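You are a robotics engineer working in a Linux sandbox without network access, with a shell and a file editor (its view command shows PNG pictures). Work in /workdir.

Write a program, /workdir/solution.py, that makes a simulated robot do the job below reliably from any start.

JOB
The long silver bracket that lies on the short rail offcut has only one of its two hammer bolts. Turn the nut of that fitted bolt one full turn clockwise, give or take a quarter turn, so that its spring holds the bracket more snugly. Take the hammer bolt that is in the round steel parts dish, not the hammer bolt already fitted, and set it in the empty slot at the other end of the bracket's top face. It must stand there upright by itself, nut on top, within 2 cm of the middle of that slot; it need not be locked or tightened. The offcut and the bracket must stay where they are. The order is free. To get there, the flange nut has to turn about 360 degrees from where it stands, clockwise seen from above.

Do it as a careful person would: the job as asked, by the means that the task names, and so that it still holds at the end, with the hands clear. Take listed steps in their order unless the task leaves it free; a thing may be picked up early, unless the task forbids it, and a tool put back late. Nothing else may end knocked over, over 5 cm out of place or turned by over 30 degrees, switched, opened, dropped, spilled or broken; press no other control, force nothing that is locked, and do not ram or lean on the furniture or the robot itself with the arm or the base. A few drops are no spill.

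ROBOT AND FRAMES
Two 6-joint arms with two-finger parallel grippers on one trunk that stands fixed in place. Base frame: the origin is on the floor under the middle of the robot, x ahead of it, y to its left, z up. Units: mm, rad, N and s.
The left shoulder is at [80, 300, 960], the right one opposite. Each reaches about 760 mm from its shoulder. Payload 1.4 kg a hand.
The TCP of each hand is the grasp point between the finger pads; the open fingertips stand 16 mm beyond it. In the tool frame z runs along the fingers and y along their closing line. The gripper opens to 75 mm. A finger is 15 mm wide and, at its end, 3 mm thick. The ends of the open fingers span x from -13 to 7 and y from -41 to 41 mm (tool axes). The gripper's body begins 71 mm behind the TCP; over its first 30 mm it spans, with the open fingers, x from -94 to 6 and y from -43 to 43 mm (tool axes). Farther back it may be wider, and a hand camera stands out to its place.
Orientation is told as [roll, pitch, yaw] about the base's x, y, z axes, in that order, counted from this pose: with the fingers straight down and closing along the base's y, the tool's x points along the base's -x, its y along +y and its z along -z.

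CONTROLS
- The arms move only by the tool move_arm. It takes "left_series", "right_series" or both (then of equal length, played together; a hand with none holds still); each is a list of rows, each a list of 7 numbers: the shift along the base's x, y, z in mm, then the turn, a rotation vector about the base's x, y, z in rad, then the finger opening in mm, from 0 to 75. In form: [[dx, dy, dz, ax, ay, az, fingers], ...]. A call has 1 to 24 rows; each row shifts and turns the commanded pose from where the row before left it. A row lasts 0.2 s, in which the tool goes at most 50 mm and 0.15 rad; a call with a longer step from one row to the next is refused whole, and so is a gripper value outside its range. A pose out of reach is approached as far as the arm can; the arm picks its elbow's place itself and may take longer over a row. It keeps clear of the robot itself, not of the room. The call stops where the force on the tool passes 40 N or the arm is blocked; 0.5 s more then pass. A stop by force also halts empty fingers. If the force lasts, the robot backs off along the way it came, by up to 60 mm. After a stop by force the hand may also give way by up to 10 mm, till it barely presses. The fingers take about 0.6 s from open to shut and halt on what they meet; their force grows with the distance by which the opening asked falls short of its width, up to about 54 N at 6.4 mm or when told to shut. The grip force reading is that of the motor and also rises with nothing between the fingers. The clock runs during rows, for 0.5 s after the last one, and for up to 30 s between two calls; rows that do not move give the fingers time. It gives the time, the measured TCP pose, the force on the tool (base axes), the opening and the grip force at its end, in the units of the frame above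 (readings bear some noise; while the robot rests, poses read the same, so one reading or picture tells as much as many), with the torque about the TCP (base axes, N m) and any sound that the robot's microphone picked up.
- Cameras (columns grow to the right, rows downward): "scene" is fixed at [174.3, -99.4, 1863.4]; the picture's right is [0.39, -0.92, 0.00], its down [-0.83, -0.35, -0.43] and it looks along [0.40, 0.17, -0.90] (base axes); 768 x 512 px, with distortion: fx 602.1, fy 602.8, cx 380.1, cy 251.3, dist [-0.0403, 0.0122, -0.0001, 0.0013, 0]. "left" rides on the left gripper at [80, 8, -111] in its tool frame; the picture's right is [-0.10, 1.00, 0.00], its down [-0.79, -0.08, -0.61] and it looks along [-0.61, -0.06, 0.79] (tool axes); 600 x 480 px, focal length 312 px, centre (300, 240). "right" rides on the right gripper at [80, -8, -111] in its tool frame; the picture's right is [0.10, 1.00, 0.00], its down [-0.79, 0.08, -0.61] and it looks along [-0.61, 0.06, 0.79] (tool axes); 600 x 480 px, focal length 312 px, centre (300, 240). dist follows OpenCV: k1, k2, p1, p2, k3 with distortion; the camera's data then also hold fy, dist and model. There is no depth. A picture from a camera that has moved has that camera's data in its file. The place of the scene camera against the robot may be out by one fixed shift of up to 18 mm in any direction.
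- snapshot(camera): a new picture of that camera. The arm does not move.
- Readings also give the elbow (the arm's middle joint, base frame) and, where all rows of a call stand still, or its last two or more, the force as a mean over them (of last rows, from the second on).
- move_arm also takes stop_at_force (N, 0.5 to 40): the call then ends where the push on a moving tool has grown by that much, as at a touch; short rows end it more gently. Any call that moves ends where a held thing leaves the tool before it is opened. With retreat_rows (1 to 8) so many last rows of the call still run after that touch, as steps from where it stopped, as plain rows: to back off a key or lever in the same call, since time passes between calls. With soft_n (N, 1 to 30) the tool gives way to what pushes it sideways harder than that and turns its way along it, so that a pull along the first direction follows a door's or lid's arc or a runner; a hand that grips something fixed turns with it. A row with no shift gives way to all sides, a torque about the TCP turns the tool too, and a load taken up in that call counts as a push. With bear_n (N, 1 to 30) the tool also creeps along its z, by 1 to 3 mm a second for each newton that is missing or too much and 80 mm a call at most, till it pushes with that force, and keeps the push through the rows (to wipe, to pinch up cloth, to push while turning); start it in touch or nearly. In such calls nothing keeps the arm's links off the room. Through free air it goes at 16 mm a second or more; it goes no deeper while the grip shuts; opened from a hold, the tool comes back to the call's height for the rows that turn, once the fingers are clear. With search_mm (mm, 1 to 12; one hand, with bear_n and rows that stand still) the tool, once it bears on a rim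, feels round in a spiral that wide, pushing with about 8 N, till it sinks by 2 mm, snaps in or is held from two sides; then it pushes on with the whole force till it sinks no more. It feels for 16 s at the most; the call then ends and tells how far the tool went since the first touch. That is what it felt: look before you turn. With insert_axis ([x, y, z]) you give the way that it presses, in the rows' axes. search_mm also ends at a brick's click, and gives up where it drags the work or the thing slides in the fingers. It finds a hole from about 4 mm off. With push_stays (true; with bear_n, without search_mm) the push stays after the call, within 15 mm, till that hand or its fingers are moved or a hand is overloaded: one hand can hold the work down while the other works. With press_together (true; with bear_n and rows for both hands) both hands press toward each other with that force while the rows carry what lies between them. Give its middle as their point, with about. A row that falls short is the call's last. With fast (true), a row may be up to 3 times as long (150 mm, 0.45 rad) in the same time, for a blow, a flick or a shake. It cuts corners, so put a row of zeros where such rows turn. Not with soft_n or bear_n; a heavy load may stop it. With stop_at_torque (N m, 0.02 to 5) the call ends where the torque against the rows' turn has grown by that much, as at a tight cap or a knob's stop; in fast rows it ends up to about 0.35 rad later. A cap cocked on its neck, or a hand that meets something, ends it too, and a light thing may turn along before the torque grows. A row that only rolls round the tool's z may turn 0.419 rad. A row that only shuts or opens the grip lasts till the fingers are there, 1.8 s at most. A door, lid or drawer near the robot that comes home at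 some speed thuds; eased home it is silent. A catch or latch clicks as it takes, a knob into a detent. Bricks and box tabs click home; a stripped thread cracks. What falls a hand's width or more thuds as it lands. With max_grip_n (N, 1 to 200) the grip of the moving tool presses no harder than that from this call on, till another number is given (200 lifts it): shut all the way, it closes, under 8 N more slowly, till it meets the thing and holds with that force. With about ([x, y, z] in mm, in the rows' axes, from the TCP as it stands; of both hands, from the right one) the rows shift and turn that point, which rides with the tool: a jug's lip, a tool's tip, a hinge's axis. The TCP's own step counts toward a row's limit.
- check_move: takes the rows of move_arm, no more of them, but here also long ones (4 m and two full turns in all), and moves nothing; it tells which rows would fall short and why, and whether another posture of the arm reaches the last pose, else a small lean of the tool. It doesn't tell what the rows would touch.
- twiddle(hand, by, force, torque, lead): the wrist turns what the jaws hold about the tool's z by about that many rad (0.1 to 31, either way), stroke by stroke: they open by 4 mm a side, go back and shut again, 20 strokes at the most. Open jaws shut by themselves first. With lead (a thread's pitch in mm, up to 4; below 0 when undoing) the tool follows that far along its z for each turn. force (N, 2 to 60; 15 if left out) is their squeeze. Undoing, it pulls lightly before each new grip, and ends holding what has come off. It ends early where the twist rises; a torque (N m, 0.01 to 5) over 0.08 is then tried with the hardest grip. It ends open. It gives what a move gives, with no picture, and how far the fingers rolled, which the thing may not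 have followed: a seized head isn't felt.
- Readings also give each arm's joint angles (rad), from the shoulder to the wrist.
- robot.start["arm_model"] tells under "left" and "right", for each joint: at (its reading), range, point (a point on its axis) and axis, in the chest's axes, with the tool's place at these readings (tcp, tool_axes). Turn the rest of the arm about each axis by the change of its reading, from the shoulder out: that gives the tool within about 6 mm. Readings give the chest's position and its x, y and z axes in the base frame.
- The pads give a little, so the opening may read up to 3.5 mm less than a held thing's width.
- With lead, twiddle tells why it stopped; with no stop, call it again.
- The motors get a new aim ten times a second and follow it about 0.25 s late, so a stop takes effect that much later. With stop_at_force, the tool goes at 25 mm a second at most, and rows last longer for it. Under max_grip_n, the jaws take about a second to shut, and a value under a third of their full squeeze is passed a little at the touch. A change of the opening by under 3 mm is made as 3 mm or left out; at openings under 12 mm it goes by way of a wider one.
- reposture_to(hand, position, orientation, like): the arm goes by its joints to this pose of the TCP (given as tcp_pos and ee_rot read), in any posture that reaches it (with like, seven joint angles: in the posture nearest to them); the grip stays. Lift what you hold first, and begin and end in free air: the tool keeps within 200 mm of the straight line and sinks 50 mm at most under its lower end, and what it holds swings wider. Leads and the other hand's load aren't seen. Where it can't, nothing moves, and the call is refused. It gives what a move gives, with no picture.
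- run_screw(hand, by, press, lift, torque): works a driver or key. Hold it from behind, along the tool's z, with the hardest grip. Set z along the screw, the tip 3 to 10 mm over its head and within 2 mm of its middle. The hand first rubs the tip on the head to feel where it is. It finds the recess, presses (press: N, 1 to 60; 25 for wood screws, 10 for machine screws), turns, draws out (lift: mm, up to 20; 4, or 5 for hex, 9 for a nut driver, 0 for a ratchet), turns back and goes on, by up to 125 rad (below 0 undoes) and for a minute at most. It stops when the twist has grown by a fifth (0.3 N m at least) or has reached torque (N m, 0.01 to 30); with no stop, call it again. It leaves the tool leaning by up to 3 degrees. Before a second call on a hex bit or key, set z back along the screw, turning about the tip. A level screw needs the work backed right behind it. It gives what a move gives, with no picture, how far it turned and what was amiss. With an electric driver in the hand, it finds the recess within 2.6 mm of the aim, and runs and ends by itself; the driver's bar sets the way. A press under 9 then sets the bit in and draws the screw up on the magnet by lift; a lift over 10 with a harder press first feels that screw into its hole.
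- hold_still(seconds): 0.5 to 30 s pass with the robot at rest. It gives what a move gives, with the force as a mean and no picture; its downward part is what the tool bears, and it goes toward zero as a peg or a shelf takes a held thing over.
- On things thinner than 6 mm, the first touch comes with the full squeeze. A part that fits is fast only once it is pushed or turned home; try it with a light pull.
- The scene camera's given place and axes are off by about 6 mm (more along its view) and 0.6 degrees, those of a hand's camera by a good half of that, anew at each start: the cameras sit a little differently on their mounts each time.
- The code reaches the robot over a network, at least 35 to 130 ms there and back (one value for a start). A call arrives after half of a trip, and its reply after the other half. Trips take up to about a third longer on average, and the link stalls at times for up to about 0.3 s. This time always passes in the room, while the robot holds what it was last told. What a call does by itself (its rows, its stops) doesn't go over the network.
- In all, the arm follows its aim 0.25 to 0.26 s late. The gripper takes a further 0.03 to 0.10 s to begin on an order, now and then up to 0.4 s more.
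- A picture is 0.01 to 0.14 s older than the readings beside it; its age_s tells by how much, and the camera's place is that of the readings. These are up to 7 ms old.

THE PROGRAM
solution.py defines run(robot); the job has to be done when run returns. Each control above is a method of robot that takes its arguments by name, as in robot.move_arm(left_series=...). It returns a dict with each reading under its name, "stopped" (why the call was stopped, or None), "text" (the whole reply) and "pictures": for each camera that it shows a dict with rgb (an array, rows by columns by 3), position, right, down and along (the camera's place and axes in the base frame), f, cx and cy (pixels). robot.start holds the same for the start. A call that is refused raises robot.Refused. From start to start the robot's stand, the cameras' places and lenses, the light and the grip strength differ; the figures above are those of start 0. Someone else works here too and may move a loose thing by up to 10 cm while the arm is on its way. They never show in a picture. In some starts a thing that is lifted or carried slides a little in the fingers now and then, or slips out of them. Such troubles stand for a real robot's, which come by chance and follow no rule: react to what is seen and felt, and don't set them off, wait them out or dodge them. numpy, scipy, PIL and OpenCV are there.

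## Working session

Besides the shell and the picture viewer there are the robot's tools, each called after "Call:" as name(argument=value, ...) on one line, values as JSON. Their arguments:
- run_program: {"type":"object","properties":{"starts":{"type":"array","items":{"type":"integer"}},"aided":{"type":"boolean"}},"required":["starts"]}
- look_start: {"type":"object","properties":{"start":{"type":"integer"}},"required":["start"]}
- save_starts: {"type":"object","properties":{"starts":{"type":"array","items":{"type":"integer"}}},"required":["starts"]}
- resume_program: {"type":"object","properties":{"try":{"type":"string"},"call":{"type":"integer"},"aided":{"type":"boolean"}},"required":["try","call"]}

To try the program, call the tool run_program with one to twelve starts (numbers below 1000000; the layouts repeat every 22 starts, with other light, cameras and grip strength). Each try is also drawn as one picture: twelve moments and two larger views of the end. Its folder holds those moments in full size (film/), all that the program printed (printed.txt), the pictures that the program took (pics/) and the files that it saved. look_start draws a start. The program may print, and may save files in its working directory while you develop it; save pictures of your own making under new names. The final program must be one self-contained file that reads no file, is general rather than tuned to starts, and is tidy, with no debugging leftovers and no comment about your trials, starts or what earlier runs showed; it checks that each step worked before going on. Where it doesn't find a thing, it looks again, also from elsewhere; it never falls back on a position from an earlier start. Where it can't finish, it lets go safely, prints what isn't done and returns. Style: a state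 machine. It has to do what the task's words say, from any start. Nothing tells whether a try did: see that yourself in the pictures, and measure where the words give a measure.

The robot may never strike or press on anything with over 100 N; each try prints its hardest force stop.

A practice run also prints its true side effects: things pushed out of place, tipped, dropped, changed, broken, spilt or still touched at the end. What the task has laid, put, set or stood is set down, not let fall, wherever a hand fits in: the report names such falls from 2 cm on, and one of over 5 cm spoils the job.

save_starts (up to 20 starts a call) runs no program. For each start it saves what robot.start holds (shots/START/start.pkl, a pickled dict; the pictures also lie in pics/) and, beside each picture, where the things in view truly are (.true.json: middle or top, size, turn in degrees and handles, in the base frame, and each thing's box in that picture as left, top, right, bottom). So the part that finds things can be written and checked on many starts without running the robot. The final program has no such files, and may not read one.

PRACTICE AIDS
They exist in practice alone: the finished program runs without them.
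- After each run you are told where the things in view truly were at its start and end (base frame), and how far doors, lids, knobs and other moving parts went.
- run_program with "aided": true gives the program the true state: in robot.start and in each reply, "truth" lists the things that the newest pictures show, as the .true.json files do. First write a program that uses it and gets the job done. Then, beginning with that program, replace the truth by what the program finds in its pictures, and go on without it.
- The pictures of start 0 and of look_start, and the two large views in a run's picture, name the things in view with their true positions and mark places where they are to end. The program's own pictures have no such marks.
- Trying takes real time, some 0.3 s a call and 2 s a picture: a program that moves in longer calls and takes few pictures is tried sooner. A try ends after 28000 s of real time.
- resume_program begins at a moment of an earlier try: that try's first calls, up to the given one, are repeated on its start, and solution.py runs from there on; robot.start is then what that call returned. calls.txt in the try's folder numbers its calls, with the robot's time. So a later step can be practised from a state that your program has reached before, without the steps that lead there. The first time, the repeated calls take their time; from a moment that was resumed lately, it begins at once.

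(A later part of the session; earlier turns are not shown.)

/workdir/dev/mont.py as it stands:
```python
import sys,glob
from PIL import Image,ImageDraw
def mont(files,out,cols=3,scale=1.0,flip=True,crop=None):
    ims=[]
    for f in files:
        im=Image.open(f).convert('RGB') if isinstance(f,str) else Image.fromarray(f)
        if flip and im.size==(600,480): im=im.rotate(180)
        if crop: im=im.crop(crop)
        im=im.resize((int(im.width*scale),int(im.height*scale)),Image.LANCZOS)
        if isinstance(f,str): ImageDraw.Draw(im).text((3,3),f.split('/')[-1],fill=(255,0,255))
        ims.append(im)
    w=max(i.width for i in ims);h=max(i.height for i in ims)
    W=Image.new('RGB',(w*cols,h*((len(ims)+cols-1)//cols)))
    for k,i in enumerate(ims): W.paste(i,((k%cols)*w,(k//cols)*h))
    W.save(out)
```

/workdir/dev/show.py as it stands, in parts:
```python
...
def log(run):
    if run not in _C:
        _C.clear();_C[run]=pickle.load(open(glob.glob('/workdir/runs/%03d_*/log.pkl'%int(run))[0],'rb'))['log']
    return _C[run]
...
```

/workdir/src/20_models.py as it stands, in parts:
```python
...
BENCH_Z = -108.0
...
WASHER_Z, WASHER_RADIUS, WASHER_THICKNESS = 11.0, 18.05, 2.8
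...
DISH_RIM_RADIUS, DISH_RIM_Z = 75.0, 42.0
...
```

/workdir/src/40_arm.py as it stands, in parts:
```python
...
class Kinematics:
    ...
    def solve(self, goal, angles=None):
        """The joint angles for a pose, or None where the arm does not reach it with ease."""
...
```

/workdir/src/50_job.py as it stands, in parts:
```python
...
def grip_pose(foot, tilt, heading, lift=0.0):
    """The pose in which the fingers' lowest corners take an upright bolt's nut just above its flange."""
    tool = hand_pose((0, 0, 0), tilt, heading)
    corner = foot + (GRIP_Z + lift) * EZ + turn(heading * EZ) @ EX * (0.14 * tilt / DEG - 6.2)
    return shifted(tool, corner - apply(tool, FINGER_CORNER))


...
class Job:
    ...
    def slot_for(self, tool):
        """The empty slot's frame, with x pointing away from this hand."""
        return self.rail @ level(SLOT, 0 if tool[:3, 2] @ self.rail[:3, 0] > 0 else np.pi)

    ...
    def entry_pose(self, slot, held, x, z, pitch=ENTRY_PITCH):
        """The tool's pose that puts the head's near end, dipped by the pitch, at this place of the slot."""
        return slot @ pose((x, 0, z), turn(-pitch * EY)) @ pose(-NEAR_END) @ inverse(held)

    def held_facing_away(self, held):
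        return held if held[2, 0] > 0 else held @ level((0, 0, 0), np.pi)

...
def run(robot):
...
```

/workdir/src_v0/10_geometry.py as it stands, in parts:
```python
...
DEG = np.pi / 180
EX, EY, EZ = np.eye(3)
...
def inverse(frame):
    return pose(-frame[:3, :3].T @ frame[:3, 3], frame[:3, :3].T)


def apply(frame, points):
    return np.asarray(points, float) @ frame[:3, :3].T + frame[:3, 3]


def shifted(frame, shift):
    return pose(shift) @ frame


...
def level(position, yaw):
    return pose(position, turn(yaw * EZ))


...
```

```bash
cd /workdir && cat src/50_job.py dev/hooks.py dev/show.py dev/load.py dev/n1.py
```

```text
# ---------------------------------------------------------------------------
# The job
# ---------------------------------------------------------------------------

FINGER_CORNER = FINGER[2] * (1, 0, 1)
GRIP_Z = 39.3
WIDE, NARROW = 75, 44
OPENING_ON_FLATS = (15.0, 17.9)
SIXTH = np.pi / 3
ENTRY_PITCH = 5 * DEG
NEAR_END = np.array([-HEAD_HALF[0], 0, 0])

Plan = namedtuple("Plan", "hand tilt heading cost")


def grip_pose(foot, tilt, heading, lift=0.0):
    """The pose in which the fingers' lowest corners take an upright bolt's nut just above its flange."""
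    tool = hand_pose((0, 0, 0), tilt, heading)
    corner = foot + (GRIP_Z + lift) * EZ + turn(heading * EZ) @ EX * (0.14 * tilt / DEG - 6.2)
    return shifted(tool, corner - apply(tool, FINGER_CORNER))


def view_pose(spot, heading, back, up, tilt):
    return hand_pose(spot - back * turn(heading * EZ) @ EX + up * EZ, tilt, heading)


class Job:
    def __init__(self, robot):
        self.robot = robot
        self.hands = [Hand(robot, "left"), Hand(robot, "right")]
        self.hand = None
        self.rail = self.dish = self.bolt = self.held = self.plan = None
        self.anchored = False
        self.nut_turned, self.nut_phase, self.spare_phase = 0.0, 0.0, 0.0

    # --- Looking

    def see_rail(self, picture, shift=2.5, angle=1.0 * DEG, trials=8):
        hand = self.hand
        fit = locate(picture, rail_outline, hand.in_camera(self.rail), hand.doubts(shift, angle), trials)
        note("rail", fit.quality, fit.points)
        if fit.quality < 0.3 or fit.points < 60:
            raise Trouble("the rail is not where it was")
        hand.learn(self.rail, fit.placement)
        note("  err", hand.error[:3], hand.error[3:] / DEG)

    def fitted_foot(self):
        """Where the foot of a loose bolt would be whose nut stood where the fitted nut does."""
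        return apply(self.rail, (0, 0, FITTED_FOOT_Z - NUT_PITCH * self.nut_turned / (2 * np.pi)))

    def see_fitted_nut(self):
        picture = self.hand.look()
        self.see_rail(picture)
        placement = self.hand.in_camera(level(self.fitted_foot(), 0))
        self.nut_phase = best_turn(picture, visible(nut_at(0)), placement, np.arange(0, 60, 2) * DEG)
        note("phase", self.nut_phase / DEG)

    def see_dish(self, picture):
        hand = self.hand
        guess = hand.in_camera(self.dish)
        doubts = np.vstack([slides(guess, [15, 15, 6]), hand.doubts(0, 2 * DEG)[3:5]])
        fit = locate(picture, dish_outline, guess, doubts, trials=20)
        seen = hand.tool @ hand.mount @ fit.placement
        hand.error[3:] += np.cross(seen[:3, 2], EZ)
        self.dish = level((hand.tool @ hand.mount @ fit.placement)[:3, 3], 0)
        note("dish", fit.quality, fit.points, self.dish[:3, 3], hand.error[3:] / DEG)

    def see_standing_bolt(self, picture, spread):
        hand = self.hand
        guess = hand.in_camera(self.bolt)
        doubts = np.vstack([slides(guess, [spread, spread, 2]), swings(guess, [0.7 * DEG, 0.7 * DEG, 0])])
        fit = locate(picture, visible(round_parts), guess, doubts, trials=12, finalists=6)
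        self.bolt = hand.tool @ hand.mount @ fit.placement
        note("bolt", fit.quality, fit.points, self.bolt[:3, 3])
        if fit.quality < 0.25:
            raise Trouble("the spare bolt is not where it was")
        return fit.placement

    def see_bolt_turns(self, picture, placement):
        yaw = best_turn(picture, visible(hammer_head), placement, np.arange(-90, 90, 3) * DEG)
        phase = best_turn(picture, visible(nut_at(0)), placement, np.arange(0, 60, 2) * DEG)
        self.bolt = level(self.bolt[:3, 3], yaw_of(self.bolt) + yaw)
        self.spare_phase = wrap(phase - yaw, SIXTH)
        note("turns", yaw_of(self.bolt) / DEG, self.spare_phase / DEG)

    def see_held_bolt(self, picture, loose):
        hand = self.hand
        to_camera = inverse(hand.mount)
        guess = to_camera @ self.held
        at_nut = to_camera @ pose(apply(self.held, GRIP_Z * EZ))
        doubts = np.vstack([slides(at_nut, np.array([1.0, 0.3, 1.0]) * loose), swings(at_nut, np.array([0.7, 1.5, 0.7]) * DEG * loose),
                            swings(guess, [0, 0, 1.0 * DEG * loose])])
        over_bracket = inverse(self.rail) @ hand.tool @ self.held
        whole = visible(round_parts, nut_at(self.spare_phase), hammer_head)

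        def unburied(eye):
            outline = whole(eye)
            x, y, z = apply(over_bracket, outline[:, :3]).T
            return outline[(z > 0) | (np.hypot(x - SLOT[0], y - SLOT[1]) > 40)]

        fit = locate(picture, unburied, guess, doubts, trials=16, finalists=5)
        note("held", fit.quality, fit.points, apply(hand.mount @ fit.placement, GRIP_Z * EZ), turn_of((hand.mount @ fit.placement)[:3, :3] @ self.held[:3, :3].T) / DEG)
        if fit.quality < 0.25:
            raise Trouble("the bolt is not seen in the fingers")
        self.held = hand.mount @ fit.placement
        for hull in bolt_hulls():
            picture.cover(apply(fit.placement, hull))

    def see_bolt_at_slot(self, shift=2.5):
        """Where the near end of the held bolt's head lies, in the axes of the slot."""
        picture = self.hand.look()
        self.see_held_bolt(picture, 1)
        self.see_rail(picture, shift)
        bolt = inverse(self.slot_for(self.hand.tool)) @ self.hand.tool @ self.held
        note("AT SLOT", apply(bolt, NEAR_END), apply(bolt, -NEAR_END), turn_of(bolt[:3, :3]) / DEG, "F", self.hand.force, truth_bolt())
        return bolt

    # --- Planning

    def slot_for(self, tool):
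        """The empty slot's frame, with x pointing away from this hand."""
        return self.rail @ level(SLOT, 0 if tool[:3, 2] @ self.rail[:3, 0] > 0 else np.pi)

    def is_clear(self, hand, tool, margin=25):
        """Whether the hand's camera stays off the bench, the rail and the dish."""
        camera = apply(tool, hand.mount[:3, 3])
        x, y, z = apply(inverse(self.rail), camera)
        to_rail = np.linalg.norm(np.maximum([abs(x + 4) - 54, abs(y) - 150, z], 0))
        to_bolt = np.linalg.norm(np.maximum([np.hypot(x, y) - WASHER_RADIUS, z - 30], 0))
        u, v, w = apply(inverse(self.dish), camera)
        to_dish = np.linalg.norm(np.maximum([np.hypot(u, v) - DISH_RIM_RADIUS, w - DISH_RIM_Z], 0))
        return min(to_rail, to_bolt, to_dish, z - BENCH_Z) > margin

    def can_hold(self, hand, *tools):
        return all(self.is_clear(hand, tool) and hand.reaches(tool) for tool in tools)

    def entry_pose(self, slot, held, x, z, pitch=ENTRY_PITCH):
        """The tool's pose that puts the head's near end, dipped by the pitch, at this place of the slot."""
        return slot @ pose((x, 0, z), turn(-pitch * EY)) @ pose(-NEAR_END) @ inverse(held)

    def held_facing_away(self, held):
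        return held if held[2, 0] > 0 else held @ level((0, 0, 0), np.pi)

    def plan_pick(self, hands):
        plans = []
        foot = self.bolt[:3, 3]
        for hand in hands:
            for heading in wrap(yaw_of(self.bolt) + self.spare_phase, SIXTH) + np.arange(-1, 2) * SIXTH:
                for tilt in np.arange(40, 66, 3) * DEG:
                    grip = grip_pose(foot, tilt, heading)
                    held = self.held_facing_away(inverse(grip) @ self.bolt)
                    slot = self.slot_for(grip)
                    entry = self.entry_pose(slot, held, -HEAD_HALF[0] + 5, -SLOT_DEPTH)
                    if self.can_hold(hand, grip, entry, shifted(grip, 110 * EZ), shifted(entry, 40 * EZ)):
                        plans.append(Plan(hand, tilt, heading, tilt + 0.3 * abs(heading)))
                        note("plan", hand.name, tilt / DEG, heading / DEG)
                        break
        if not plans:
            raise Trouble("no hand reaches both the spare bolt and the slot")
        return min(plans, key=lambda plan: plan.cost)

    def plan_stroke(self, sweep):
        for tilt in np.arange(38, 60, 5) * DEG:
            for heading in sorted(wrap(self.nut_phase, SIXTH) + np.arange(-1, 3) * SIXTH, key=lambda start: abs(start - sweep / 2)):
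                if self.can_hold(self.hand, *(grip_pose(self.fitted_foot(), tilt, angle) for angle in (heading, heading - sweep))):
                    return tilt, heading
        raise Trouble("the fitted nut is out of reach")

    # --- Moving

    def take_hand(self, hand):
        """Sends the other hand to rest and brings this one up to where its moves begin."""
        if hand is not self.hand:
            self.rest_hand()
            self.hand = hand
            hand.travel(hand_pose(hand.home[:3, 3] * (0, 1, 0) + (hand.tool[0, 3], 0, hand.rest[2, 3]), 30 * DEG, 0), jaws=WIDE)

    def rest_hand(self):
        if self.hand:
            self.hand.travel(shifted(self.hand.tool, (-40, 0, 0) + max(20, self.rail[2, 3] + 110 - self.hand.tool[2, 3]) * EZ), self.hand.rest)
            self.hand.set_jaws(WIDE)
            self.hand = None

    def close_on_flats(self):
        self.hand.set_jaws(0)
        note("grip", self.hand.opening)
        return OPENING_ON_FLATS[0] < self.hand.opening < OPENING_ON_FLATS[1]

    # --- States. Each returns the next one.

    def survey(self):
        picture = Picture(self.robot.start["pictures"]["scene"])
        self.rail = find_rail(picture).placement
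        self.dish = find_dish(picture, self.rail[2, 3] + BENCH_Z).placement
        return self.find_nut

    def find_nut(self):
        self.take_hand(self.hands[0] if self.rail[1, 3] > 0 else self.hands[1])
        hand = self.hand
        hand.travel(view_pose(self.rail[:3, 3], 0, 70, 118, 35 * DEG))
        self.see_rail(hand.look(), 10, 3 * DEG, 40)
        self.rail, self.dish = (shifted(place, -hand.error[:3]) for place in (self.rail, self.dish))
        hand.error[:3] = 0
        note("anchor", self.rail[:3, 3], self.dish[:3, 3])
        hand.travel(grip_pose(self.fitted_foot(), 38 * DEG, 10 * DEG, 25), jaws=NARROW, pace=20)
        self.see_fitted_nut()
        return self.grip_nut

    def grip_nut(self):
        hand = self.hand
        sweep = min(SIXTH, 2 * np.pi - self.nut_turned)
        tilt, heading = self.plan_stroke(sweep)
        hand.travel(grip_pose(self.fitted_foot(), tilt, heading, 5), pace=12)
        for _ in range(3):
            self.see_fitted_nut()
            heading += wrap(self.nut_phase - heading, SIXTH)
            goal = grip_pose(self.fitted_foot(), tilt, heading)
            hand.settle(goal, (2.0, 1.5, 1.3), FINGER_CORNER)
            note("miss", offset(goal, hand.tool)[:3], offset(goal, hand.tool)[3:] / DEG)
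            if self.close_on_flats():
                self.plan = Plan(hand, tilt, heading, sweep)
                return self.turn_nut
            hand.set_jaws(NARROW)
        raise Trouble("the fingers do not get the nut by its flats")

    def turn_nut(self):
        hand, before = self.hand, self.hand.tool
        axis = self.fitted_foot()
        for _ in range(2):
            goals = [turned(hand.tool, -self.plan.cost / 2 * k / 6 * EZ, axis) for k in range(1, 7)]
            hand.send([moved(hand.aim, offset(hand.tool, goal)) for goal in goals])
            note("turn", hand.opening, hand.force, offset(before, hand.tool)[3:] / DEG)
        swept = -offset(before, hand.tool)[5]
        self.nut_turned += swept
        self.nut_phase -= swept
        hand.set_jaws(NARROW)
        note("turned", self.nut_turned / DEG, truth_nut())
        return self.grip_nut if self.nut_turned < 2 * np.pi - 25 * DEG else self.find_bolt

    def find_bolt(self):
        self.take_hand(self.hands[1] if self.dish[1, 3] < 0 else self.hands[0])
        hand = self.hand
        self.see_slot()
        foot = self.dish[:3, 3] + DISH_FLOOR_Z * EZ
        hand.travel(view_pose(foot, 15 * DEG, 50, 150, 35 * DEG))
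        picture = hand.look()
        self.see_dish(picture)
        self.bolt = shifted(self.dish, DISH_FLOOR_Z * EZ)
        self.see_standing_bolt(picture, 20)
        hand.travel(view_pose(self.bolt[:3, 3], 25 * DEG, 25, 90, 48 * DEG))
        picture = hand.look()
        self.see_bolt_turns(picture, self.see_standing_bolt(picture, 4))
        self.plan = self.plan_pick(self.hands)
        return self.grip_bolt

    def see_slot(self):
        hand = self.hand
        slot = apply(self.rail, SLOT)
        hand.travel(view_pose(slot, 15 * DEG if hand.name == "right" else -15 * DEG, 90, 100, 48 * DEG))
        self.see_rail(hand.look(), 6, 3 * DEG, 40)

    def grip_bolt(self):
        hand, tilt, heading, _ = self.plan
        if hand is not self.hand:
            self.take_hand(hand)
            self.see_slot()
            hand.travel(grip_pose(self.bolt[:3, 3], tilt, heading, 100))
        for lift, spread in ((45, 6), (18, 3)):
            hand.travel(grip_pose(self.bolt[:3, 3], tilt, heading, lift), jaws=54, pace=15)
            self.see_standing_bolt(hand.look(), spread)
        hand.creep(grip_pose(self.bolt[:3, 3], tilt, heading, 1))
        for _ in range(3):
            for _ in range(4):
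                picture = hand.look()
                placement = self.see_standing_bolt(picture, 2)
                goal = grip_pose(self.bolt[:3, 3], tilt, heading)
                miss = apply(hand.tool, FINGER_CORNER) - apply(goal, FINGER_CORNER)
                note("miss", miss, offset(goal, hand.tool)[3:] / DEG, truth_bolt())
                if np.linalg.norm(miss / (2.4, 1.8, 1.5)) < 1:
                    break
                hand.settle(goal, (1.8, 1.3, 1.1), FINGER_CORNER)
            if self.close_on_flats():
                self.held = self.held_facing_away(inverse(hand.tool) @ self.bolt)
                self.held[1, 3] -= apply(self.held, GRIP_Z * EZ)[1]
                return self.carry
            hand.set_jaws(54)
        raise Trouble("the fingers do not get the spare bolt by its nut")

    def carry(self):
        hand = self.hand
        hand.travel(shifted(hand.tool, 55 * EZ), pace=8)
        self.see_held_bolt(hand.look(), 3)
        note("lifted", hand.opening, truth_bolt())
        entry = self.entry_pose(self.slot_for(hand.tool), self.held, -SLOT_HALF[0] + 1.8, 24)
        hand.travel(shifted(hand.tool, (entry[2, 3] + 8 - hand.tool[2, 3]) * EZ), entry, pace=15)
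        self.see_bolt_at_slot(5)
        return self.insert

    def insert(self):
        hand = self.hand
        slot = self.slot_for(hand.tool)
        hand.creep(self.entry_pose(slot, self.held, -SLOT_HALF[0] + 1.8, 7))
        for _ in range(12):
            bolt = self.see_bolt_at_slot()
            near, far = apply(bolt, NEAR_END), apply(bolt, -NEAR_END)
            if near[2] < -SLOT_DEPTH + 1.5 and far[2] < -2:
                return self.release
            x, z = (-SLOT_HALF[0] + 0.3, near[2] + 1.5) if near[2] < -1.5 else (-SLOT_HALF[0] + 1.8, 3.0)
            hand.settle(self.entry_pose(slot, self.held, x, z), (1.2, 0.8, 2.5), apply(self.held, NEAR_END), 3)
            note("hover", apply(inverse(slot) @ hand.tool @ self.held, NEAR_END))
            hand.creep(self.entry_pose(slot, self.held, x, -SLOT_DEPTH - 4), pace=2, learning=0)
        raise Trouble("the head does not go into the slot")

    def release(self):
        hand = self.hand
        hand.creep(hand.tool, learning=0)
        self.see_bolt_at_slot()
        hand.set_jaws(50)
        note("released", truth_bolt())
        self.bolt = self.rail @ level(SLOT - SLOT_DEPTH * EZ, 0)
        hand.travel(shifted(hand.tool, 35 * EZ - 15 * hand.tool[:3, 2]), pace=6)
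        picture = hand.look()
        self.see_rail(picture)
        self.see_standing_bolt(picture, 2)
        note("final", apply(inverse(self.rail), self.bolt[:3, 3]) - SLOT, truth_bolt())
        self.rest_hand()
        return None


def run(robot):
    job = Job(robot)
    state = job.survey
    try:
        while state:
            note("==", state.__name__)
            state = state()
    except Trouble as trouble:
        print("Not done:", trouble)


import pickle, time
np.set_printoptions(suppress=True,linewidth=200,precision=2)
LOG=[];CUR={}
class Rec:
    def __init__(s,r): s._r=r;s.start=r.start;s.Refused=r.Refused;s.last=r.start;s.truth=r.start.get('truth');s.n=0
    def __getattr__(s,n):
        f=getattr(s._r,n)
        def g(**kw):
            o=f(**kw);s.last=o;s.n+=1
            if 'truth' in o: s.truth=o['truth']
            e={k:v for k,v in o.items() if k!='pictures'}
            e['call']=n;e['kw']=kw;e['pics']=o.get('pictures',{});e['n']=s.n
            e['hands']={h.name:dict(aim=h.aim.copy(),error=h.error.copy(),mount=h.mount.copy(),given=h.given_mount.copy(),opening=h.opening) for h in CUR['job'].hands}
            e['job']={k:(v.copy() if isinstance(v,np.ndarray) else v) for k,v in vars(CUR['job']).items() if isinstance(v,(np.ndarray,float,int))}
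            e['state']=CUR.get('state')
            if o.get('stopped'): note('STOPPED',o['stopped'])
            LOG.append(e);return o
        return g
_init=Job.__init__
def _i(s,*a,**k): _init(s,*a,**k);CUR['job']=s
Job.__init__=_i
OUT=[]
def note(*a):
    if a[0]=='==': CUR['state']=a[1]
    OUT.append(' '.join(['[%d]'%CUR['r'].n]+['%.2f'%x if isinstance(x,float) else str(x) for x in a]))
def tr(name):
    return [t for t in (CUR['r'].truth or []) if t['name']==name]
def truth_bolt():
    r=tr('rail offcut');return [(t['centre'],t['yaw'],t['tilt']) for t in tr('hammer bolt') if not(r and abs(t['centre'][1]-r[0]['centre'][1])<8 and abs(t['centre'][2]-962)<3)]
def truth_nut(): return [t['now'] for t in tr('flange nut')]
_run=run
def run(robot):
    del LOG[:];del OUT[:]
    r=CUR['r']=Rec(robot)
    try: _run(r)
    finally:
        pickle.dump(dict(start=r.start,log=LOG),open('log.pkl','wb'));open('notes.txt','w').write('\n'.join(OUT)+'\n')
from load import *
def note(*a): pass
_C={}
def log(run):
    if run not in _C:
        _C.clear();_C[run]=pickle.load(open(glob.glob('/workdir/runs/%03d_*/log.pkl'%int(run))[0],'rb'))['log']
    return _C[run]
def shot(run,n):
    L=log(run);e=L[n-1];nx=L[min(n,len(L)-1)];nm=list(e['pics'])[0];p=Picture(e['pics'][nm])
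    if nm=='scene': return p,p.camera,nx['job'],None,e
    h=nx['hands'][nm];tool=moved(p.camera@inverse(h['given']),h['error'])
    return p,tool@h['mount'],nx['job'],h,e
def render(run,n,z=2,what='rbhd'):
    p,cam,j,h,e=shot(run,n);it=[];c=inverse(cam)
    if 'r' in what: it.append((rail_outline,c@j['rail']))
    full=visible(round_parts,nut_at(j['spare_phase']),hammer_head)
    if e['state'] in('carry','insert','release','align','lower') and 'held' in j and h: it.append((full,inverse(h['mount'])@j['held']))
    elif 'bolt' in j: it.append((full,c@j['bolt']))
    if 'd' in what: it.append((dish_outline,c@j['dish']))
    im=draw(p,it,z=z);cv2.putText(im,'%s:%d'%(run,n),(10,im.shape[0]-10),0,.7,(255,0,255),2);return im
if __name__=='__main__':
    z=float(sys.argv[1]);top=int(sys.argv[2]);ims=[render(*(lambda a:(a[0],int(a[1])))(a.split(':')),z=z)[int(top*z):] for a in sys.argv[3:]]
    mont([np.ascontiguousarray(i) for i in ims],'/workdir/v/a.png',max(1,min(len(ims),int(1850//ims[0].shape[1]))),flip=False)
import glob,sys,pickle,json,time
sys.path.insert(0,'/workdir/dev')
from mont import mont
for _f in sorted(glob.glob('/workdir/src/*.py')): exec(compile(open(_f).read(),_f,'exec'))
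np.set_printoptions(suppress=True,linewidth=200,precision=2)
def draw(pic,items,z=3,half=None,flip=True):
    im=cv2.resize(pic.rgb,None,fx=z,fy=z,interpolation=cv2.INTER_CUBIC);cs=[(255,0,0),(0,255,0),(0,128,255)];c=None
    for k,(fn,pl) in enumerate(items):
        _,u,_=pic.trace(fn(inverse(pl)[:3,3]),pl)
        if c is None and len(u): c=((u.min(0)+u.max(0))/2*z).astype(int)
        for a in u: cv2.circle(im,tuple(np.round((a+.5)*z-.5).astype(int).tolist()),1,cs[k%3],-1)
    if half is not None and c is not None:
        im=np.pad(im,((half[1],half[1]),(half[0],half[0]),(0,0)))[c[1]:c[1]+2*half[1],c[0]:c[0]+2*half[0]]
    return np.ascontiguousarray(im[::-1,::-1]) if flip and pic.rgb.shape[1]==600 else im
from show import *
import os
d=pickle.load(open(sys.argv[1]+'/log.pkl','rb'))
for e in d['log']:
    if e['state'] not in('grip_nut','turn_nut') or e['call']!='move_arm': continue
    T=e['truth'];b=[t for t in T if t['name']=='hammer bolt' and t['centre'][2]>950];n=[t for t in T if t['name']=='flange nut' and t['centre'][2]>950];r=[t for t in T if t['name']=='long bracket']
    print(e['n'],e['state'],e['left_opening'],e['left_ft_force'],e['left_moment'],e['left_joint angles'][3],[(t['centre'],t['yaw'],t['tilt']) for t in b],[t['now'] for t in n],[(t['centre'],t['yaw']) for t in r])
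```

```bash
cd /workdir && ls runs | tail -12 && cat runs/014_start0/notes.txt && ls runs/014_start0 runs/014_start0/pics | head -80; cat runs/014_start0/printed.txt
```

```text
008_start2
009_start2
010_start2
011_start2
012_start2
013_start2
014_start0
014_start1
014_start2
014_start3
014_start4
014_start5
[0] == survey
[0] == find_nut
[4] rail 0.71 340
[4]   err [-5.39  6.27  4.69] [-2.98 -2.04  1.97]
[4] anchor [587.69 213.08 953.19] [615.55 -70.68 843.3 ]
[7] rail 0.69 299
[7]   err [ 1.16  0.77 -0.64] [-3.04 -1.87  1.9 ]
[7] phase 32.00
[7] == grip_nut
[10] rail 0.56 298
[10]   err [ 1.43  0.37 -2.34] [-3.06 -2.64  2.08]
[10] phase 32.00
[12] miss [0.4  0.06 0.1 ] [-0.1   0.17  0.04]
[13] grip 16.70
[13] == turn_nut
[14] turn 16.70 [-2.1  0.5 -0.4] [  1.07  -1.66 -29.05]
[15] turn 16.70 [ 3.  -0.1 -0.6] [  2.1   -3.45 -58.79]
[16] turned 58.79 [57.5, 0.0]
[16] == grip_nut
[20] rail 0.58 302
[20]   err [ 1.23  0.1  -2.11] [-2.92 -2.14  1.8 ]
[20] phase 34.00
[22] miss [ 0.3   0.06 -1.09] [0.07 0.26 0.02]
[23] grip 24.50
[26] rail 0.55 294
[26]   err [ 1.02 -0.77 -2.94] [-2.93 -2.12  1.71]
[26] phase 34.00
[28] miss [-0.82  0.38  0.28] [0.03 0.33 0.04]
[29] grip 16.70
[29] == turn_nut
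[30] turn 16.70 [-2.  -0.3  0.2] [  0.85  -1.44 -29.29]
[31] turn 16.70 [-3.5  0.1  0.4] [  1.39  -3.43 -58.91]
[32] turned 117.70 [115.8, 0.0]
[32] == grip_nut
[36] rail 0.61 293
[36]   err [ 1.6   0.51 -2.51] [-3.   -2.64  2.3 ]
[36] phase 36.00
[42] miss [-0.55 -0.67 -0.1 ] [0.01 0.04 0.1 ]
[43] grip 16.70
[43] == turn_nut
[44] turn 16.70 [ 8.1 -3.1  4.7] [  1.63  -1.53 -29.02]
[45] turn 16.70 [ 3.4 -0.4  0.4] [  2.46  -3.23 -58.89]
[46] turned 176.59 [174.5, 0.0]
[46] == grip_nut
[50] rail 0.60 298
[50]   err [ 0.93  0.63 -3.59] [-3.03 -2.57  2.33]
[50] phase 38.00
[55] miss [-1.03 -0.3  -0.49] [-0.06  0.05  0.1 ]
[56] grip 16.70
[56] == turn_nut
[57] turn 16.70 [0.4 0.1 0.2] [  1.75  -1.46 -28.7 ]
[58] turn 16.70 [-5.3  1.3  0.7] [  2.55  -2.9  -58.88]
[59] turned 235.47 [232.4, 0.0]
[59] == grip_nut
[62] rail 0.59 290
[62]   err [ 1.6   0.45 -2.86] [-3.08 -2.45  1.75]
[62] phase 40.00
[68] miss [-0.37 -0.59  0.29] [ 0.04 -0.11 -0.12]
[69] grip 16.70
[69] == turn_nut
[70] turn 16.70 [ 1.9 -1.7  1.6] [  1.55  -1.35 -28.84]
[71] turn 16.70 [ 6.7 -0.3  3. ] [  2.31  -3.27 -58.6 ]
[72] turned 294.07 [289.9, 0.0]
[72] == grip_nut
[76] rail 0.57 287
[76]   err [ 1.34  0.87 -2.99] [-3.03 -2.57  1.82]
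[76] phase 42.00
[81] miss [-0.18 -0.7  -0.85] [ 0.03 -0.1   0.11]
[82] grip 16.70
[82] == turn_nut
[83] turn 16.70 [-0.4 -0.7  1.3] [  1.73  -1.15 -28.97]
[84] turn 16.70 [-0.7 -0.6 -0.2] [  2.36  -2.94 -58.71]
[85] turned 352.78 [348.6, 0.0]
[85] == find_bolt
[92] rail 0.54 387
[92]   err [ 0.36 10.11 -0.82] [ 1.75 -1.22 -0.95]
[96] dish 0.54 102 [617.01 -60.   844.5 ] [ 2.48 -1.88 -0.95]
[96] bolt 0.51 82 [613.63 -61.97 860.53]
[99] bolt 0.53 82 [614.87 -62.78 859.69]
[99] turns 0.01 14.00
[99] plan right 61.00 14.01
[99] == grip_bolt
[102] bolt 0.42 82 [614.95 -60.41 858.  ]
[105] bolt 0.41 82 [614.75 -60.16 857.07]
[108] bolt 0.26 72 [617.45 -62.75 859.59]
[108] miss [-5.64 -7.63 -5.61] [-0.12  0.82 -0.36] [([610.0, -70.0, 890.0], 180.0, 0)]
[118] bolt 0.25 72 [616.07 -62.18 858.99]
runs/014_start0:
calls.txt
film
film.png
log.pkl
notes.txt
pics
printed.txt
solution.py

runs/014_start0/pics:
000_left.json
000_left.png
000_right.json
000_right.png
000_scene.json
000_scene.png
005_left.json
005_left.png
008_left.json
008_left.png
012_left.json
012_left.png
025_left.json
025_left.png
032_left.json
032_left.png
045_left.json
045_left.png
062_left.json
062_left.png
077_left.json
077_left.png
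094_left.json
094_left.png
113_right.json
113_right.png
118_right.json
118_right.png
121_right.json
121_right.png
125_right.json
125_right.png
128_right.json
128_right.png
131_right.json
131_right.png
143_right.json
143_right.png
Not done: the spare bolt is not where it was
```

```bash
cd /workdir && cat runs/014_start5/notes.txt; python3 -c "
import pickle
d=pickle.load(open('runs/014_start5/log.pkl','rb'))
for t in d['start']['truth']: print(t)
print(d['start']['arm_model']['left'])
print(d['log'][5]['text'])
"
```

```text
[0] == survey
[0] == find_nut
[4] rail 0.65 418
[4]   err [-17.5    8.47   9.41] [ 3.5   0.8  -1.06]
[4] anchor [534.74 159.23 960.74] [ 560.51 -121.    854.95]
[7] rail 0.58 305
[7]   err [-0.72 -2.82 -0.07] [ 3.53  1.54 -1.27]
[7] phase 34.00
[7] == grip_nut
[10] rail 0.54 295
[10]   err [-0.77 -0.74  1.42] [ 3.69  2.07 -1.47]
[10] phase 34.00
[11] miss [-0.95 -0.03 -1.  ] [0.03 0.24 0.04]
[12] grip 16.70
[12] == turn_nut
[13] turn 16.70 [ 8.3 -4.3  3.8] [ -0.54   1.91 -29.1 ]
[14] turn 16.70 [ 0.5 -1.2  1.2] [ -1.33   3.43 -59.59]
[15] turned 59.59 [59.1, 0.0]
[15] == grip_nut
[18] rail 0.52 302
[18]   err [-0.73 -0.91  1.59] [ 3.82  2.11 -1.17]
[18] phase 38.00
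[22] miss [ 0.76  0.42 -0.74] [0.   0.15 0.14]
[23] grip 16.70
[23] == turn_nut
[24] turn 16.70 [ 5.4 -3.1  2.1] [ -0.59   1.85 -29.69]
[25] turn 16.70 [-2.5 -1.  -0.4] [ -1.4    3.61 -59.67]
[26] turned 119.25 [116.2, 0.0]
[26] == grip_nut
[29] rail 0.53 294
[29]   err [-0.8  -0.39  1.68] [ 3.47  1.79 -1.  ]
[29] phase 38.00
[32] miss [ 0.09 -0.46  0.65] [ 0.04 -0.18  0.09]
[33] grip 16.70
[33] == turn_nut
[34] turn 16.70 [ 4.9 -3.   2.5] [ -0.76   2.23 -29.06]
[35] turn 16.70 [-10.2   2.6   0.1] [ -1.49   3.83 -59.69]
[36] turned 178.94 [176.3, 0.0]
[36] == grip_nut
[39] rail 0.51 296
[39]   err [-0.83 -0.49  1.86] [ 3.57  1.84 -1.13]
[39] phase 30.00
[43] miss [-0.9  -0.61  0.22] [ 0.08 -0.    0.01]
[44] grip 16.70
[44] == turn_nut
[45] turn 16.70 [ 3.1 -1.   4. ] [ -0.63   2.27 -29.73]
[46] turn 16.70 [-0.2 -0.8  2.9] [ -1.43   4.31 -59.64]
[47] turned 238.58 [244.5, 0.0]
[47] == grip_nut
[50] rail 0.56 309
[50]   err [-0.83 -0.83  1.25] [ 3.72  1.63 -0.95]
[50] phase 42.00
[53] miss [-0.49  0.59 -0.91] [0.22 0.   0.28]
[54] grip 16.70
[54] == turn_nut
[55] turn 16.70 [ 1.8 -1.4  0.7] [ -0.45   2.02 -29.56]
[56] turn 16.70 [-6.6  0.9  0. ] [ -1.35   4.04 -59.54]
[57] turned 298.12 [306.2, 0.0]
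[57] == grip_nut
[61] rail 0.56 294
[61]   err [-0.72 -1.17  2.33] [ 3.55  1.96 -1.14]
[61] phase 38.00
[63] miss [-0.53 -0.44 -0.53] [-0.08  0.13 -0.06]
[64] grip 16.70
[64] == turn_nut
[65] turn 16.70 [ 6.  -3.1  3.3] [ -0.6    1.57 -29.35]
[66] turn 16.70 [-3.9  0.5  0. ] [ -1.57   3.74 -59.66]
[67] turned 357.78 [373.0, 0.0]
[67] == find_bolt
[73] rail 0.61 436
[73]   err [  3.35 -13.99  -8.31] [-2.69  1.94 -2.21]
[77] dish 0.68 103 [ 566.66 -128.98  851.3 ] [-1.95  3.48 -2.21]
[77] bolt 0.62 82 [ 565.   -128.94  866.39]
[81] bolt 0.43 82 [ 567.86 -131.03  869.13]
[81] turns 3.02 7.00
[81] plan right 46.00 10.02
[81] plan right 46.00 70.02
[81] == grip_bolt
[85] bolt 0.55 82 [ 563.32 -131.45  869.15]
[88] bolt 0.46 82 [ 563.16 -130.82  868.85]
[91] bolt 0.45 82 [ 563.06 -130.09  868.64]
[91] miss [-0.01 -1.12 -1.24] [0.01 0.28 0.02] [([560.0, -120.0, 890.0], 180.0, 0)]
[94] bolt 0.47 82 [ 563.16 -130.13  869.7 ]
[94] miss [ 0.05 -0.8  -0.88] [-0.02  0.04  0.06] [([560.0, -120.0, 890.0], 180.0, 0)]
[95] grip 16.70
[95] == carry
[98] held 0.47 138 [ 6.78 -0.25 13.18] [-0.2  -2.17  1.57]
[98] lifted 16.70 [([553.0, -123.0, 925.0], 179.0, 3)]
[102] held 0.47 138 [ 6.7  -0.23 13.12] [ 0.1  -0.16  0.04]
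[102] rail 0.61 254
[102]   err [  2.68 -12.78 -10.8 ] [-2.27  2.3  -2.05]
[102] AT SLOT [-18.04  -0.41  18.1 ] [15.83 -0.03 21.18] [-0.56 -5.21  0.56] F [-5.1 -5.7 -5.2] [([528.0, 63.0, 1004.0], 178.0, 4)]
[102] == insert
[105] held 0.46 122 [ 6.79 -0.22 12.84] [-0.1   0.17  0.03]
[105] rail 0.50 195
[105]   err [  0.79 -10.4  -11.24] [-2.33  2.41 -1.78]
[105] AT SLOT [-21.01  -0.08  -0.95] [12.94  0.4   1.14] [-0.75 -3.55  0.73] F [6.2 5.8 1.9] [([526.0, 63.0, 985.0], 178.0, 3)]
[108] hover [-18.25  -1.75   2.98]
[111] held 0.45 101 [ 6.7  -0.21 12.97] [-0.16  0.33 -0.28]
[111] rail 0.51 164
[111]   err [  1.97 -10.77 -10.9 ] [-2.18  1.82 -1.98]
[111] AT SLOT [-14.56  -0.04  -7.58] [19.31  0.07 -4.39] [ 0.09 -5.4   0.13] F [ 1.3  0.2 -0.1] [([531.0, 63.0, 979.0], 178.0, 3)]
[111] == release
[114] held 0.45 98 [ 6.58 -0.21 13.15] [ 0.12  0.45 -0.11]
[114] rail 0.52 164
[114]   err [  1.73 -10.39 -10.68] [-2.21  1.88 -2.07]
[114] AT SLOT [-14.14   0.1   -9.4 ] [19.76  0.16 -6.43] [-0.15 -5.03  0.02] F [-0.6 -0.4 -0.8] [([532.0, 63.0, 977.0], 178.0, 3)]
[115] released [([533.0, 62.0, 976.0], 178.0, 0)]
[119] rail 0.44 263
[119]   err [  1.98 -14.83 -12.12] [-2.01  2.25 -1.6 ]
[119] bolt 0.48 82 [534.49  58.9  952.06]
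[119] final [ 1.23 -0.34 -8.68] [([533.0, 62.0, 976.0], 178.0, 0)]
{'name': 'flange nut', 'centre': [535.0, 162.0, 976.0], 'handles': [[535.0, 162.0, 978.0]], 'moves': 'turns', 'axis': [0.0, 0.0, -1.0], 'pivot': [535.0, 162.0, 970.0], 'now': 0.0, 'shut_open': [0.0, 1438.0]}
{'name': 'hammer bolt', 'centre': [560.0, -120.0, 890.0], 'size': [34.0, 12.0, 52.0], 'yaw': 180.0, 'tilt': 0, 'foot_top_z': [864.0, 916.0]}
{'name': 'long bracket', 'centre': [519.0, 112.0, 916.0], 'size': [160.0, 84.0, 84.0], 'yaw': 90.0, 'tilt': 0, 'foot_top_z': [874.0, 958.0]}
{'name': 'sprung washer', 'centre': [560.0, -120.0, 878.0], 'moves': 'slides', 'axis': [0.0, 0.0, 1.0], 'now': -0.0, 'shut_open': [0.0, 18.0]}
{'name': 'flange nut', 'centre': [560.0, -120.0, 904.0], 'handles': [[560.0, -120.0, 906.0]], 'moves': 'turns', 'axis': [0.0, 0.0, -1.0], 'pivot': [560.0, -120.0, 898.0], 'now': 0.0, 'shut_open': [0.0, 1438.0]}
{'name': 'steel parts dish', 'centre': [560.0, -120.0, 871.0], 'size': [150.0, 146.0, 42.0], 'yaw': 180.0, 'tilt': 0, 'foot_top_z': [850.0, 892.0]}
{'name': 'rail offcut', 'centre': [535.0, 162.0, 900.0], 'size': [300.0, 100.0, 100.0], 'yaw': 90.0, 'tilt': 0, 'foot_top_z': [850.0, 950.0]}
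{'name': 'hammer bolt', 'centre': [535.0, 162.0, 962.0], 'size': [34.0, 12.0, 52.0], 'yaw': -180.0, 'tilt': 0, 'foot_top_z': [936.0, 988.0]}
{'name': 'sprung washer', 'centre': [535.0, 162.0, 961.0], 'moves': 'slides', 'axis': [0.0, 0.0, 1.0], 'now': 11.0, 'shut_open': [0.0, 18.0]}
{'name': 'ring spanner', 'centre': [747.0, 254.0, 854.0], 'size': [230.0, 29.0, 9.0], 'yaw': -168.0, 'tilt': 1, 'foot_top_z': [848.0, 859.0]}
{'at': [0.00506, 0.13753, 0.0, 2.06525, 0.93218, 1.57743, -0.00401], 'range': [[-2.58309, 3.01942], [-1.53589, 2.05949], [0.0, 0.0], [0.03491, 3.05433], [-1.53589, 1.53589], [0.03491, 3.10669], [-2.05949, 2.05949]], 'point': [[60.0, 300.0, -40.9], [80.0, 299.9, 0.0], [80.0, 299.9, 0.0], [116.2, 299.7, 261.5], [349.3, 298.5, 165.2], [389.3, 298.3, 91.5], [350.1, 298.8, 55.9]], 'axis': [[0.0, 0.0, -1.0], [0.0051, 1.0, 0.0], [0.0, 0.0, 0.0], [0.0051, 1.0, 0.0], [0.0051, 1.0, 0.0], [1.0, -0.0051, 0.0068], [-0.0068, -0.0066, 1.0]], 'slides': [False, False, False, False, False, False, False], 'tcp': [307.0, 300.0, -75.4], 'tool_axes': [[-0.9999, 0.0091, -0.0068], [0.0091, 0.9999, 0.0067], [0.0068, 0.0066, -1.0]]}
clock: 10.5
left_tcp_pos: [524.4, 157.3, 1018.1]
left_ee_rot: [-0.073, -0.654, 0.225]
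left_ft_force: [-5.2, 1.8, -2.5]
left_mean force: [-5.12, 1.83, -2.65]
left_moment: [-0.02, 0.07, -0.07]
left_opening: 44.0
left_gripper_force: 0.0
left_joint angles: [0.351, 0.436, 0.0, 1.223, 0.876, 1.843, 0.466]
left_elbow: [184.0, 255.2, 1199.0]
right_tcp_pos: [398.8, -300.2, 884.2]
right_ee_rot: [0.009, -0.007, 0.0]
right_ft_force: [-1.0, 0.3, -0.4]
right_mean force: [0.13, -0.18, 0.16]
right_moment: [0.0, 0.0, 0.0]
right_opening: 75.1
right_gripper_force: 0.0
right_joint angles: [-0.005, 0.468, 0.0, 1.627, 1.038, 1.562, -0.005]
right_elbow: [199.0, -301.0, 1196.1]
chest position: [-0.0, -0.1, 960.2]
chest axes: [[1.0, 0.0, 0.0], [0.0, 1.0, 0.0], [0.0, 0.0, 1.0]]
```

```bash
cd /workdir && python3 - <<'E'
s=open('dev/show.py').read()
s=s.replace("""glob.glob('/workdir/runs/%03d_*/log.pkl'%int(run))[0]""","""rundir(run)+'/log.pkl'""")
s=s.replace("_C={}","""_C={}
def rundir(run):
    a=run.split('.');return glob.glob('/workdir/runs/%03d_start%s'%(int(a[0]),a[1] if len(a)>1 else '*'))[0]""")
open('dev/show.py','w').write(s)
E
python3 dev/show.py 1.5 0 14.0:102 14.0:105 14.0:108 14.0:118; sed -n '100,120p' runs/014_start0/calls.txt | cut -c1-200
```

```text
100 141.6 s move_arm
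101 142.7 s hold_still
102 142.7 s snapshot
103 143.9 s move_arm
104 145.0 s hold_still
105 145.0 s snapshot
106 148.5 s move_arm
107 149.6 s hold_still
108 149.6 s snapshot
109 151.6 s move_arm
110 153.4 s move_arm
111 154.9 s move_arm
112 156.7 s move_arm
113 158.2 s move_arm
114 159.8 s move_arm
115 161.2 s move_arm
116 162.5 s move_arm
117 163.6 s hold_still
118 163.6 s snapshot
```

View /workdir/v/a.png

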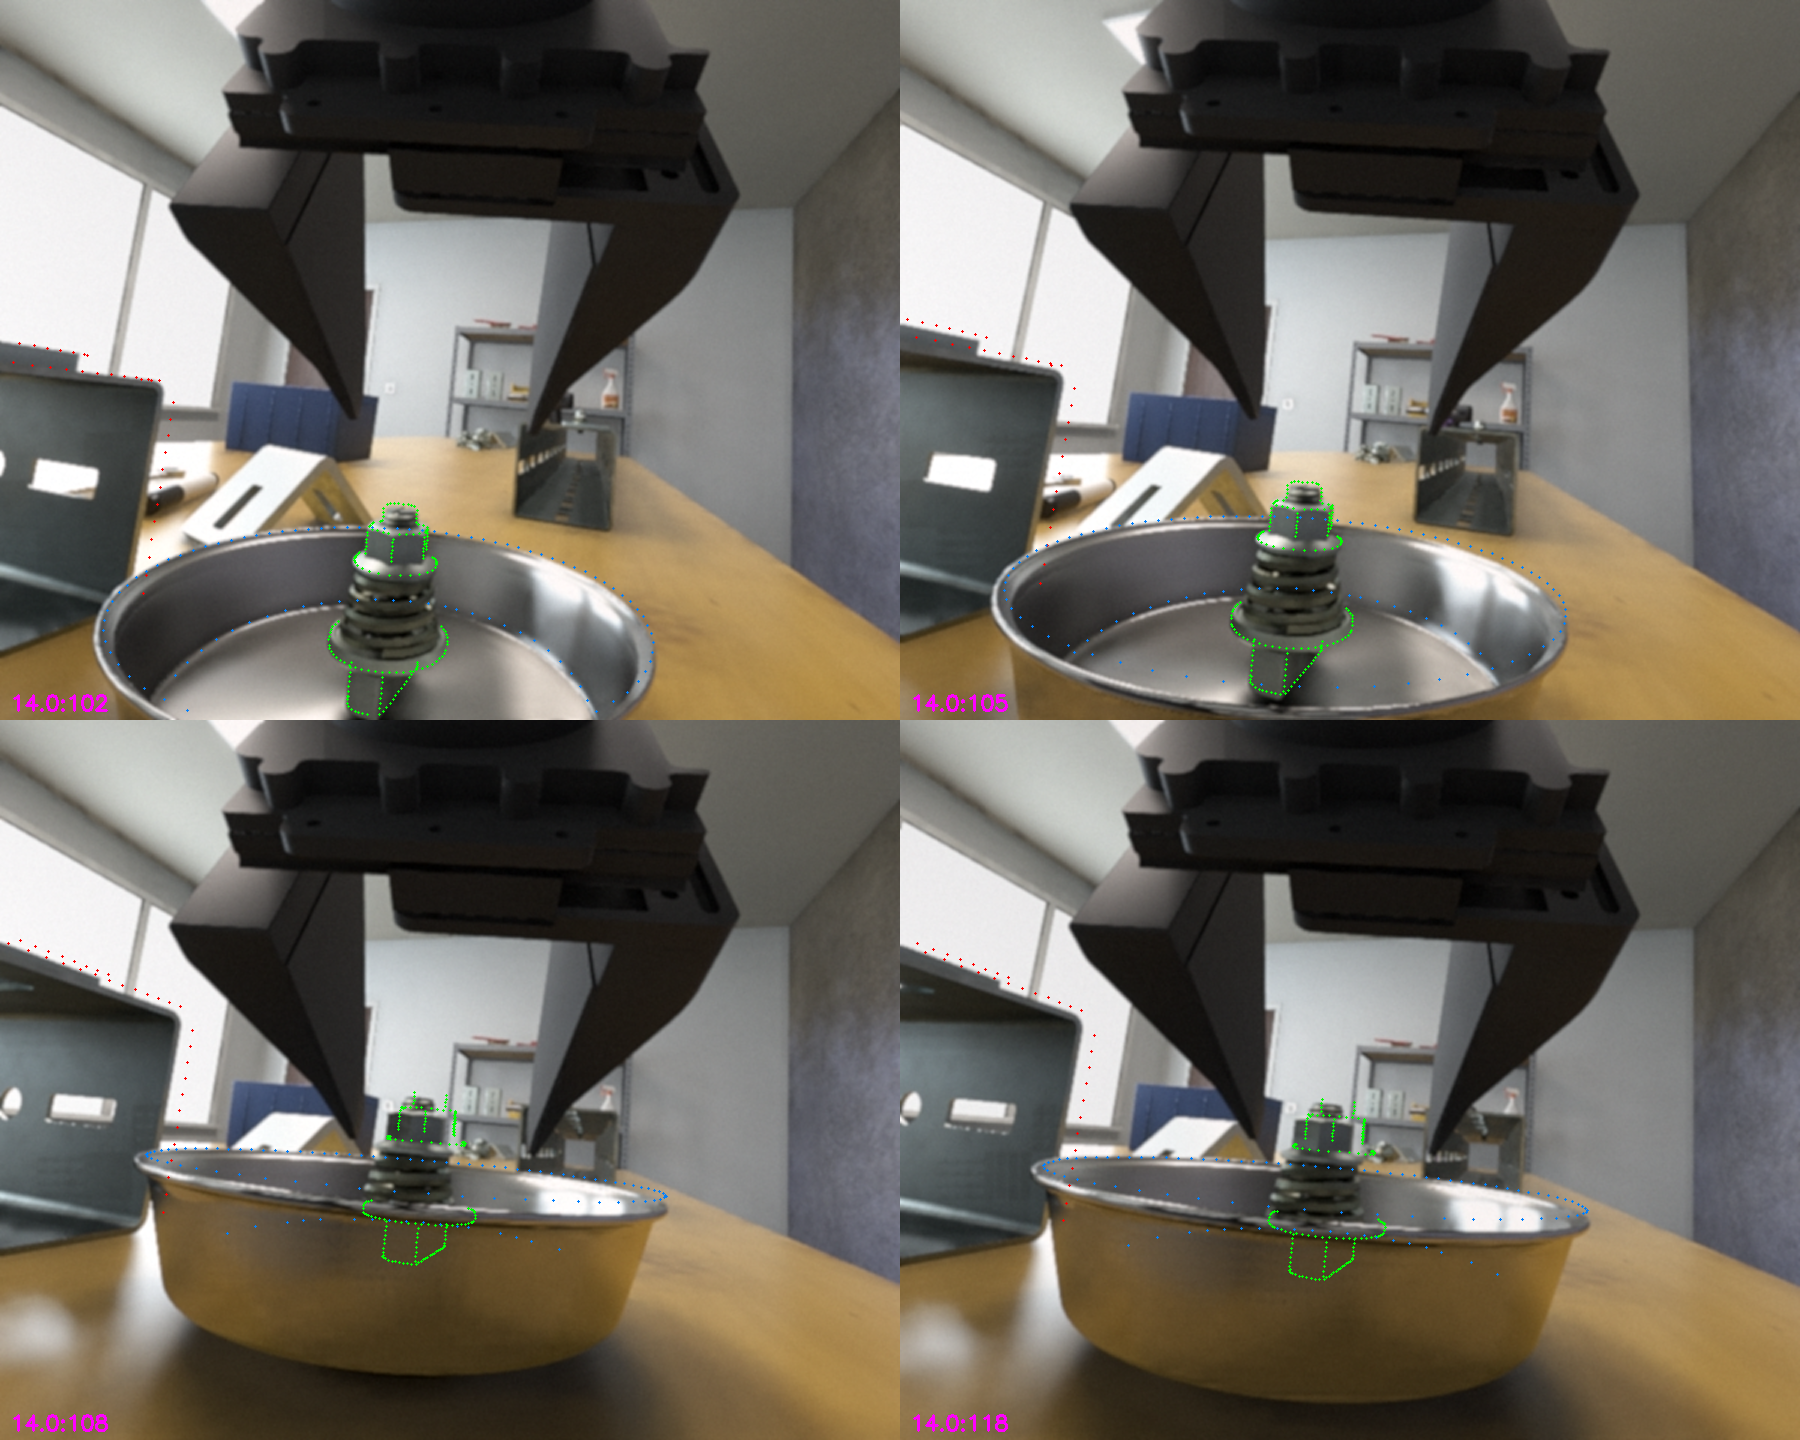

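```bash
cd /workdir && cat > dev/p1.py <<'E'
from load import *
def note(*a): pass
class R: pass
for s in (0,1,2):
    r=R();r.start=pickle.load(open('shots/%d/start.pkl'%s,'rb'))
    j=Job(r)
    x,y={0:(585,212),1:(535,112),2:(535,162)}[s]
    j.rail=level((x,y,958),0);j.dish=level((x+25,y-282,850),0);j.bolt=shifted(j.dish,14*EZ)
    def clear(hand,tool):
        camera = apply(tool, hand.mount[:3, 3])
        x, y, z = apply(inverse(j.rail), camera)
        to_rail = np.linalg.norm(np.maximum([abs(x + 4) - 54, abs(y) - 150, z], 0))
        to_bolt = np.linalg.norm(np.maximum([np.hypot(x, y) - WASHER_RADIUS, z - 30], 0))
        u, v, w = apply(inverse(j.dish), camera)
        to_dish = np.linalg.norm(np.maximum([np.hypot(u, v) - DISH_RIM_RADIUS, w - DISH_RIM_Z], 0))
        return np.round([to_rail,to_bolt,to_dish,z-BENCH_Z])
    for hand in j.hands:
        hand.kinematics.limits[2,0]=0.05
        for h in (-47,13,73):
            for t in range(40,72,4):
                g=grip_pose(j.bolt[:3,3],t*DEG,h*DEG);held=j.held_facing_away(inverse(g)@j.bolt)
                e=j.entry_pose(j.slot_for(g),held,-12,-8)
                a=hand.kinematics.solve(g);b=hand.kinematics.solve(e)
                if a is not None and b is not None: print(s,hand.name,h,t,a,b,clear(hand,g),clear(hand,e))
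E
cd /workdir && PYTHONPATH=dev python3 dev/p1.py
```

```text
Traceback (most recent call last):
  File "/workdir/dev/p1.py", line 1, in <module>
    from load import *
  File "/workdir/dev/load.py", line 4, in <module>
    for _f in sorted(glob.glob('/workdir/src/*.py')): exec(compile(open(_f).read(),_f,'exec'))
                                                      ~~~~^^^^^^^^^^^^^^^^^^^^^^^^^^^^^^^^^^^^
  File "/workdir/src/00_head.py", line 6, in <module>
    import cv2
ModuleNotFoundError: No module named 'cv2'
```

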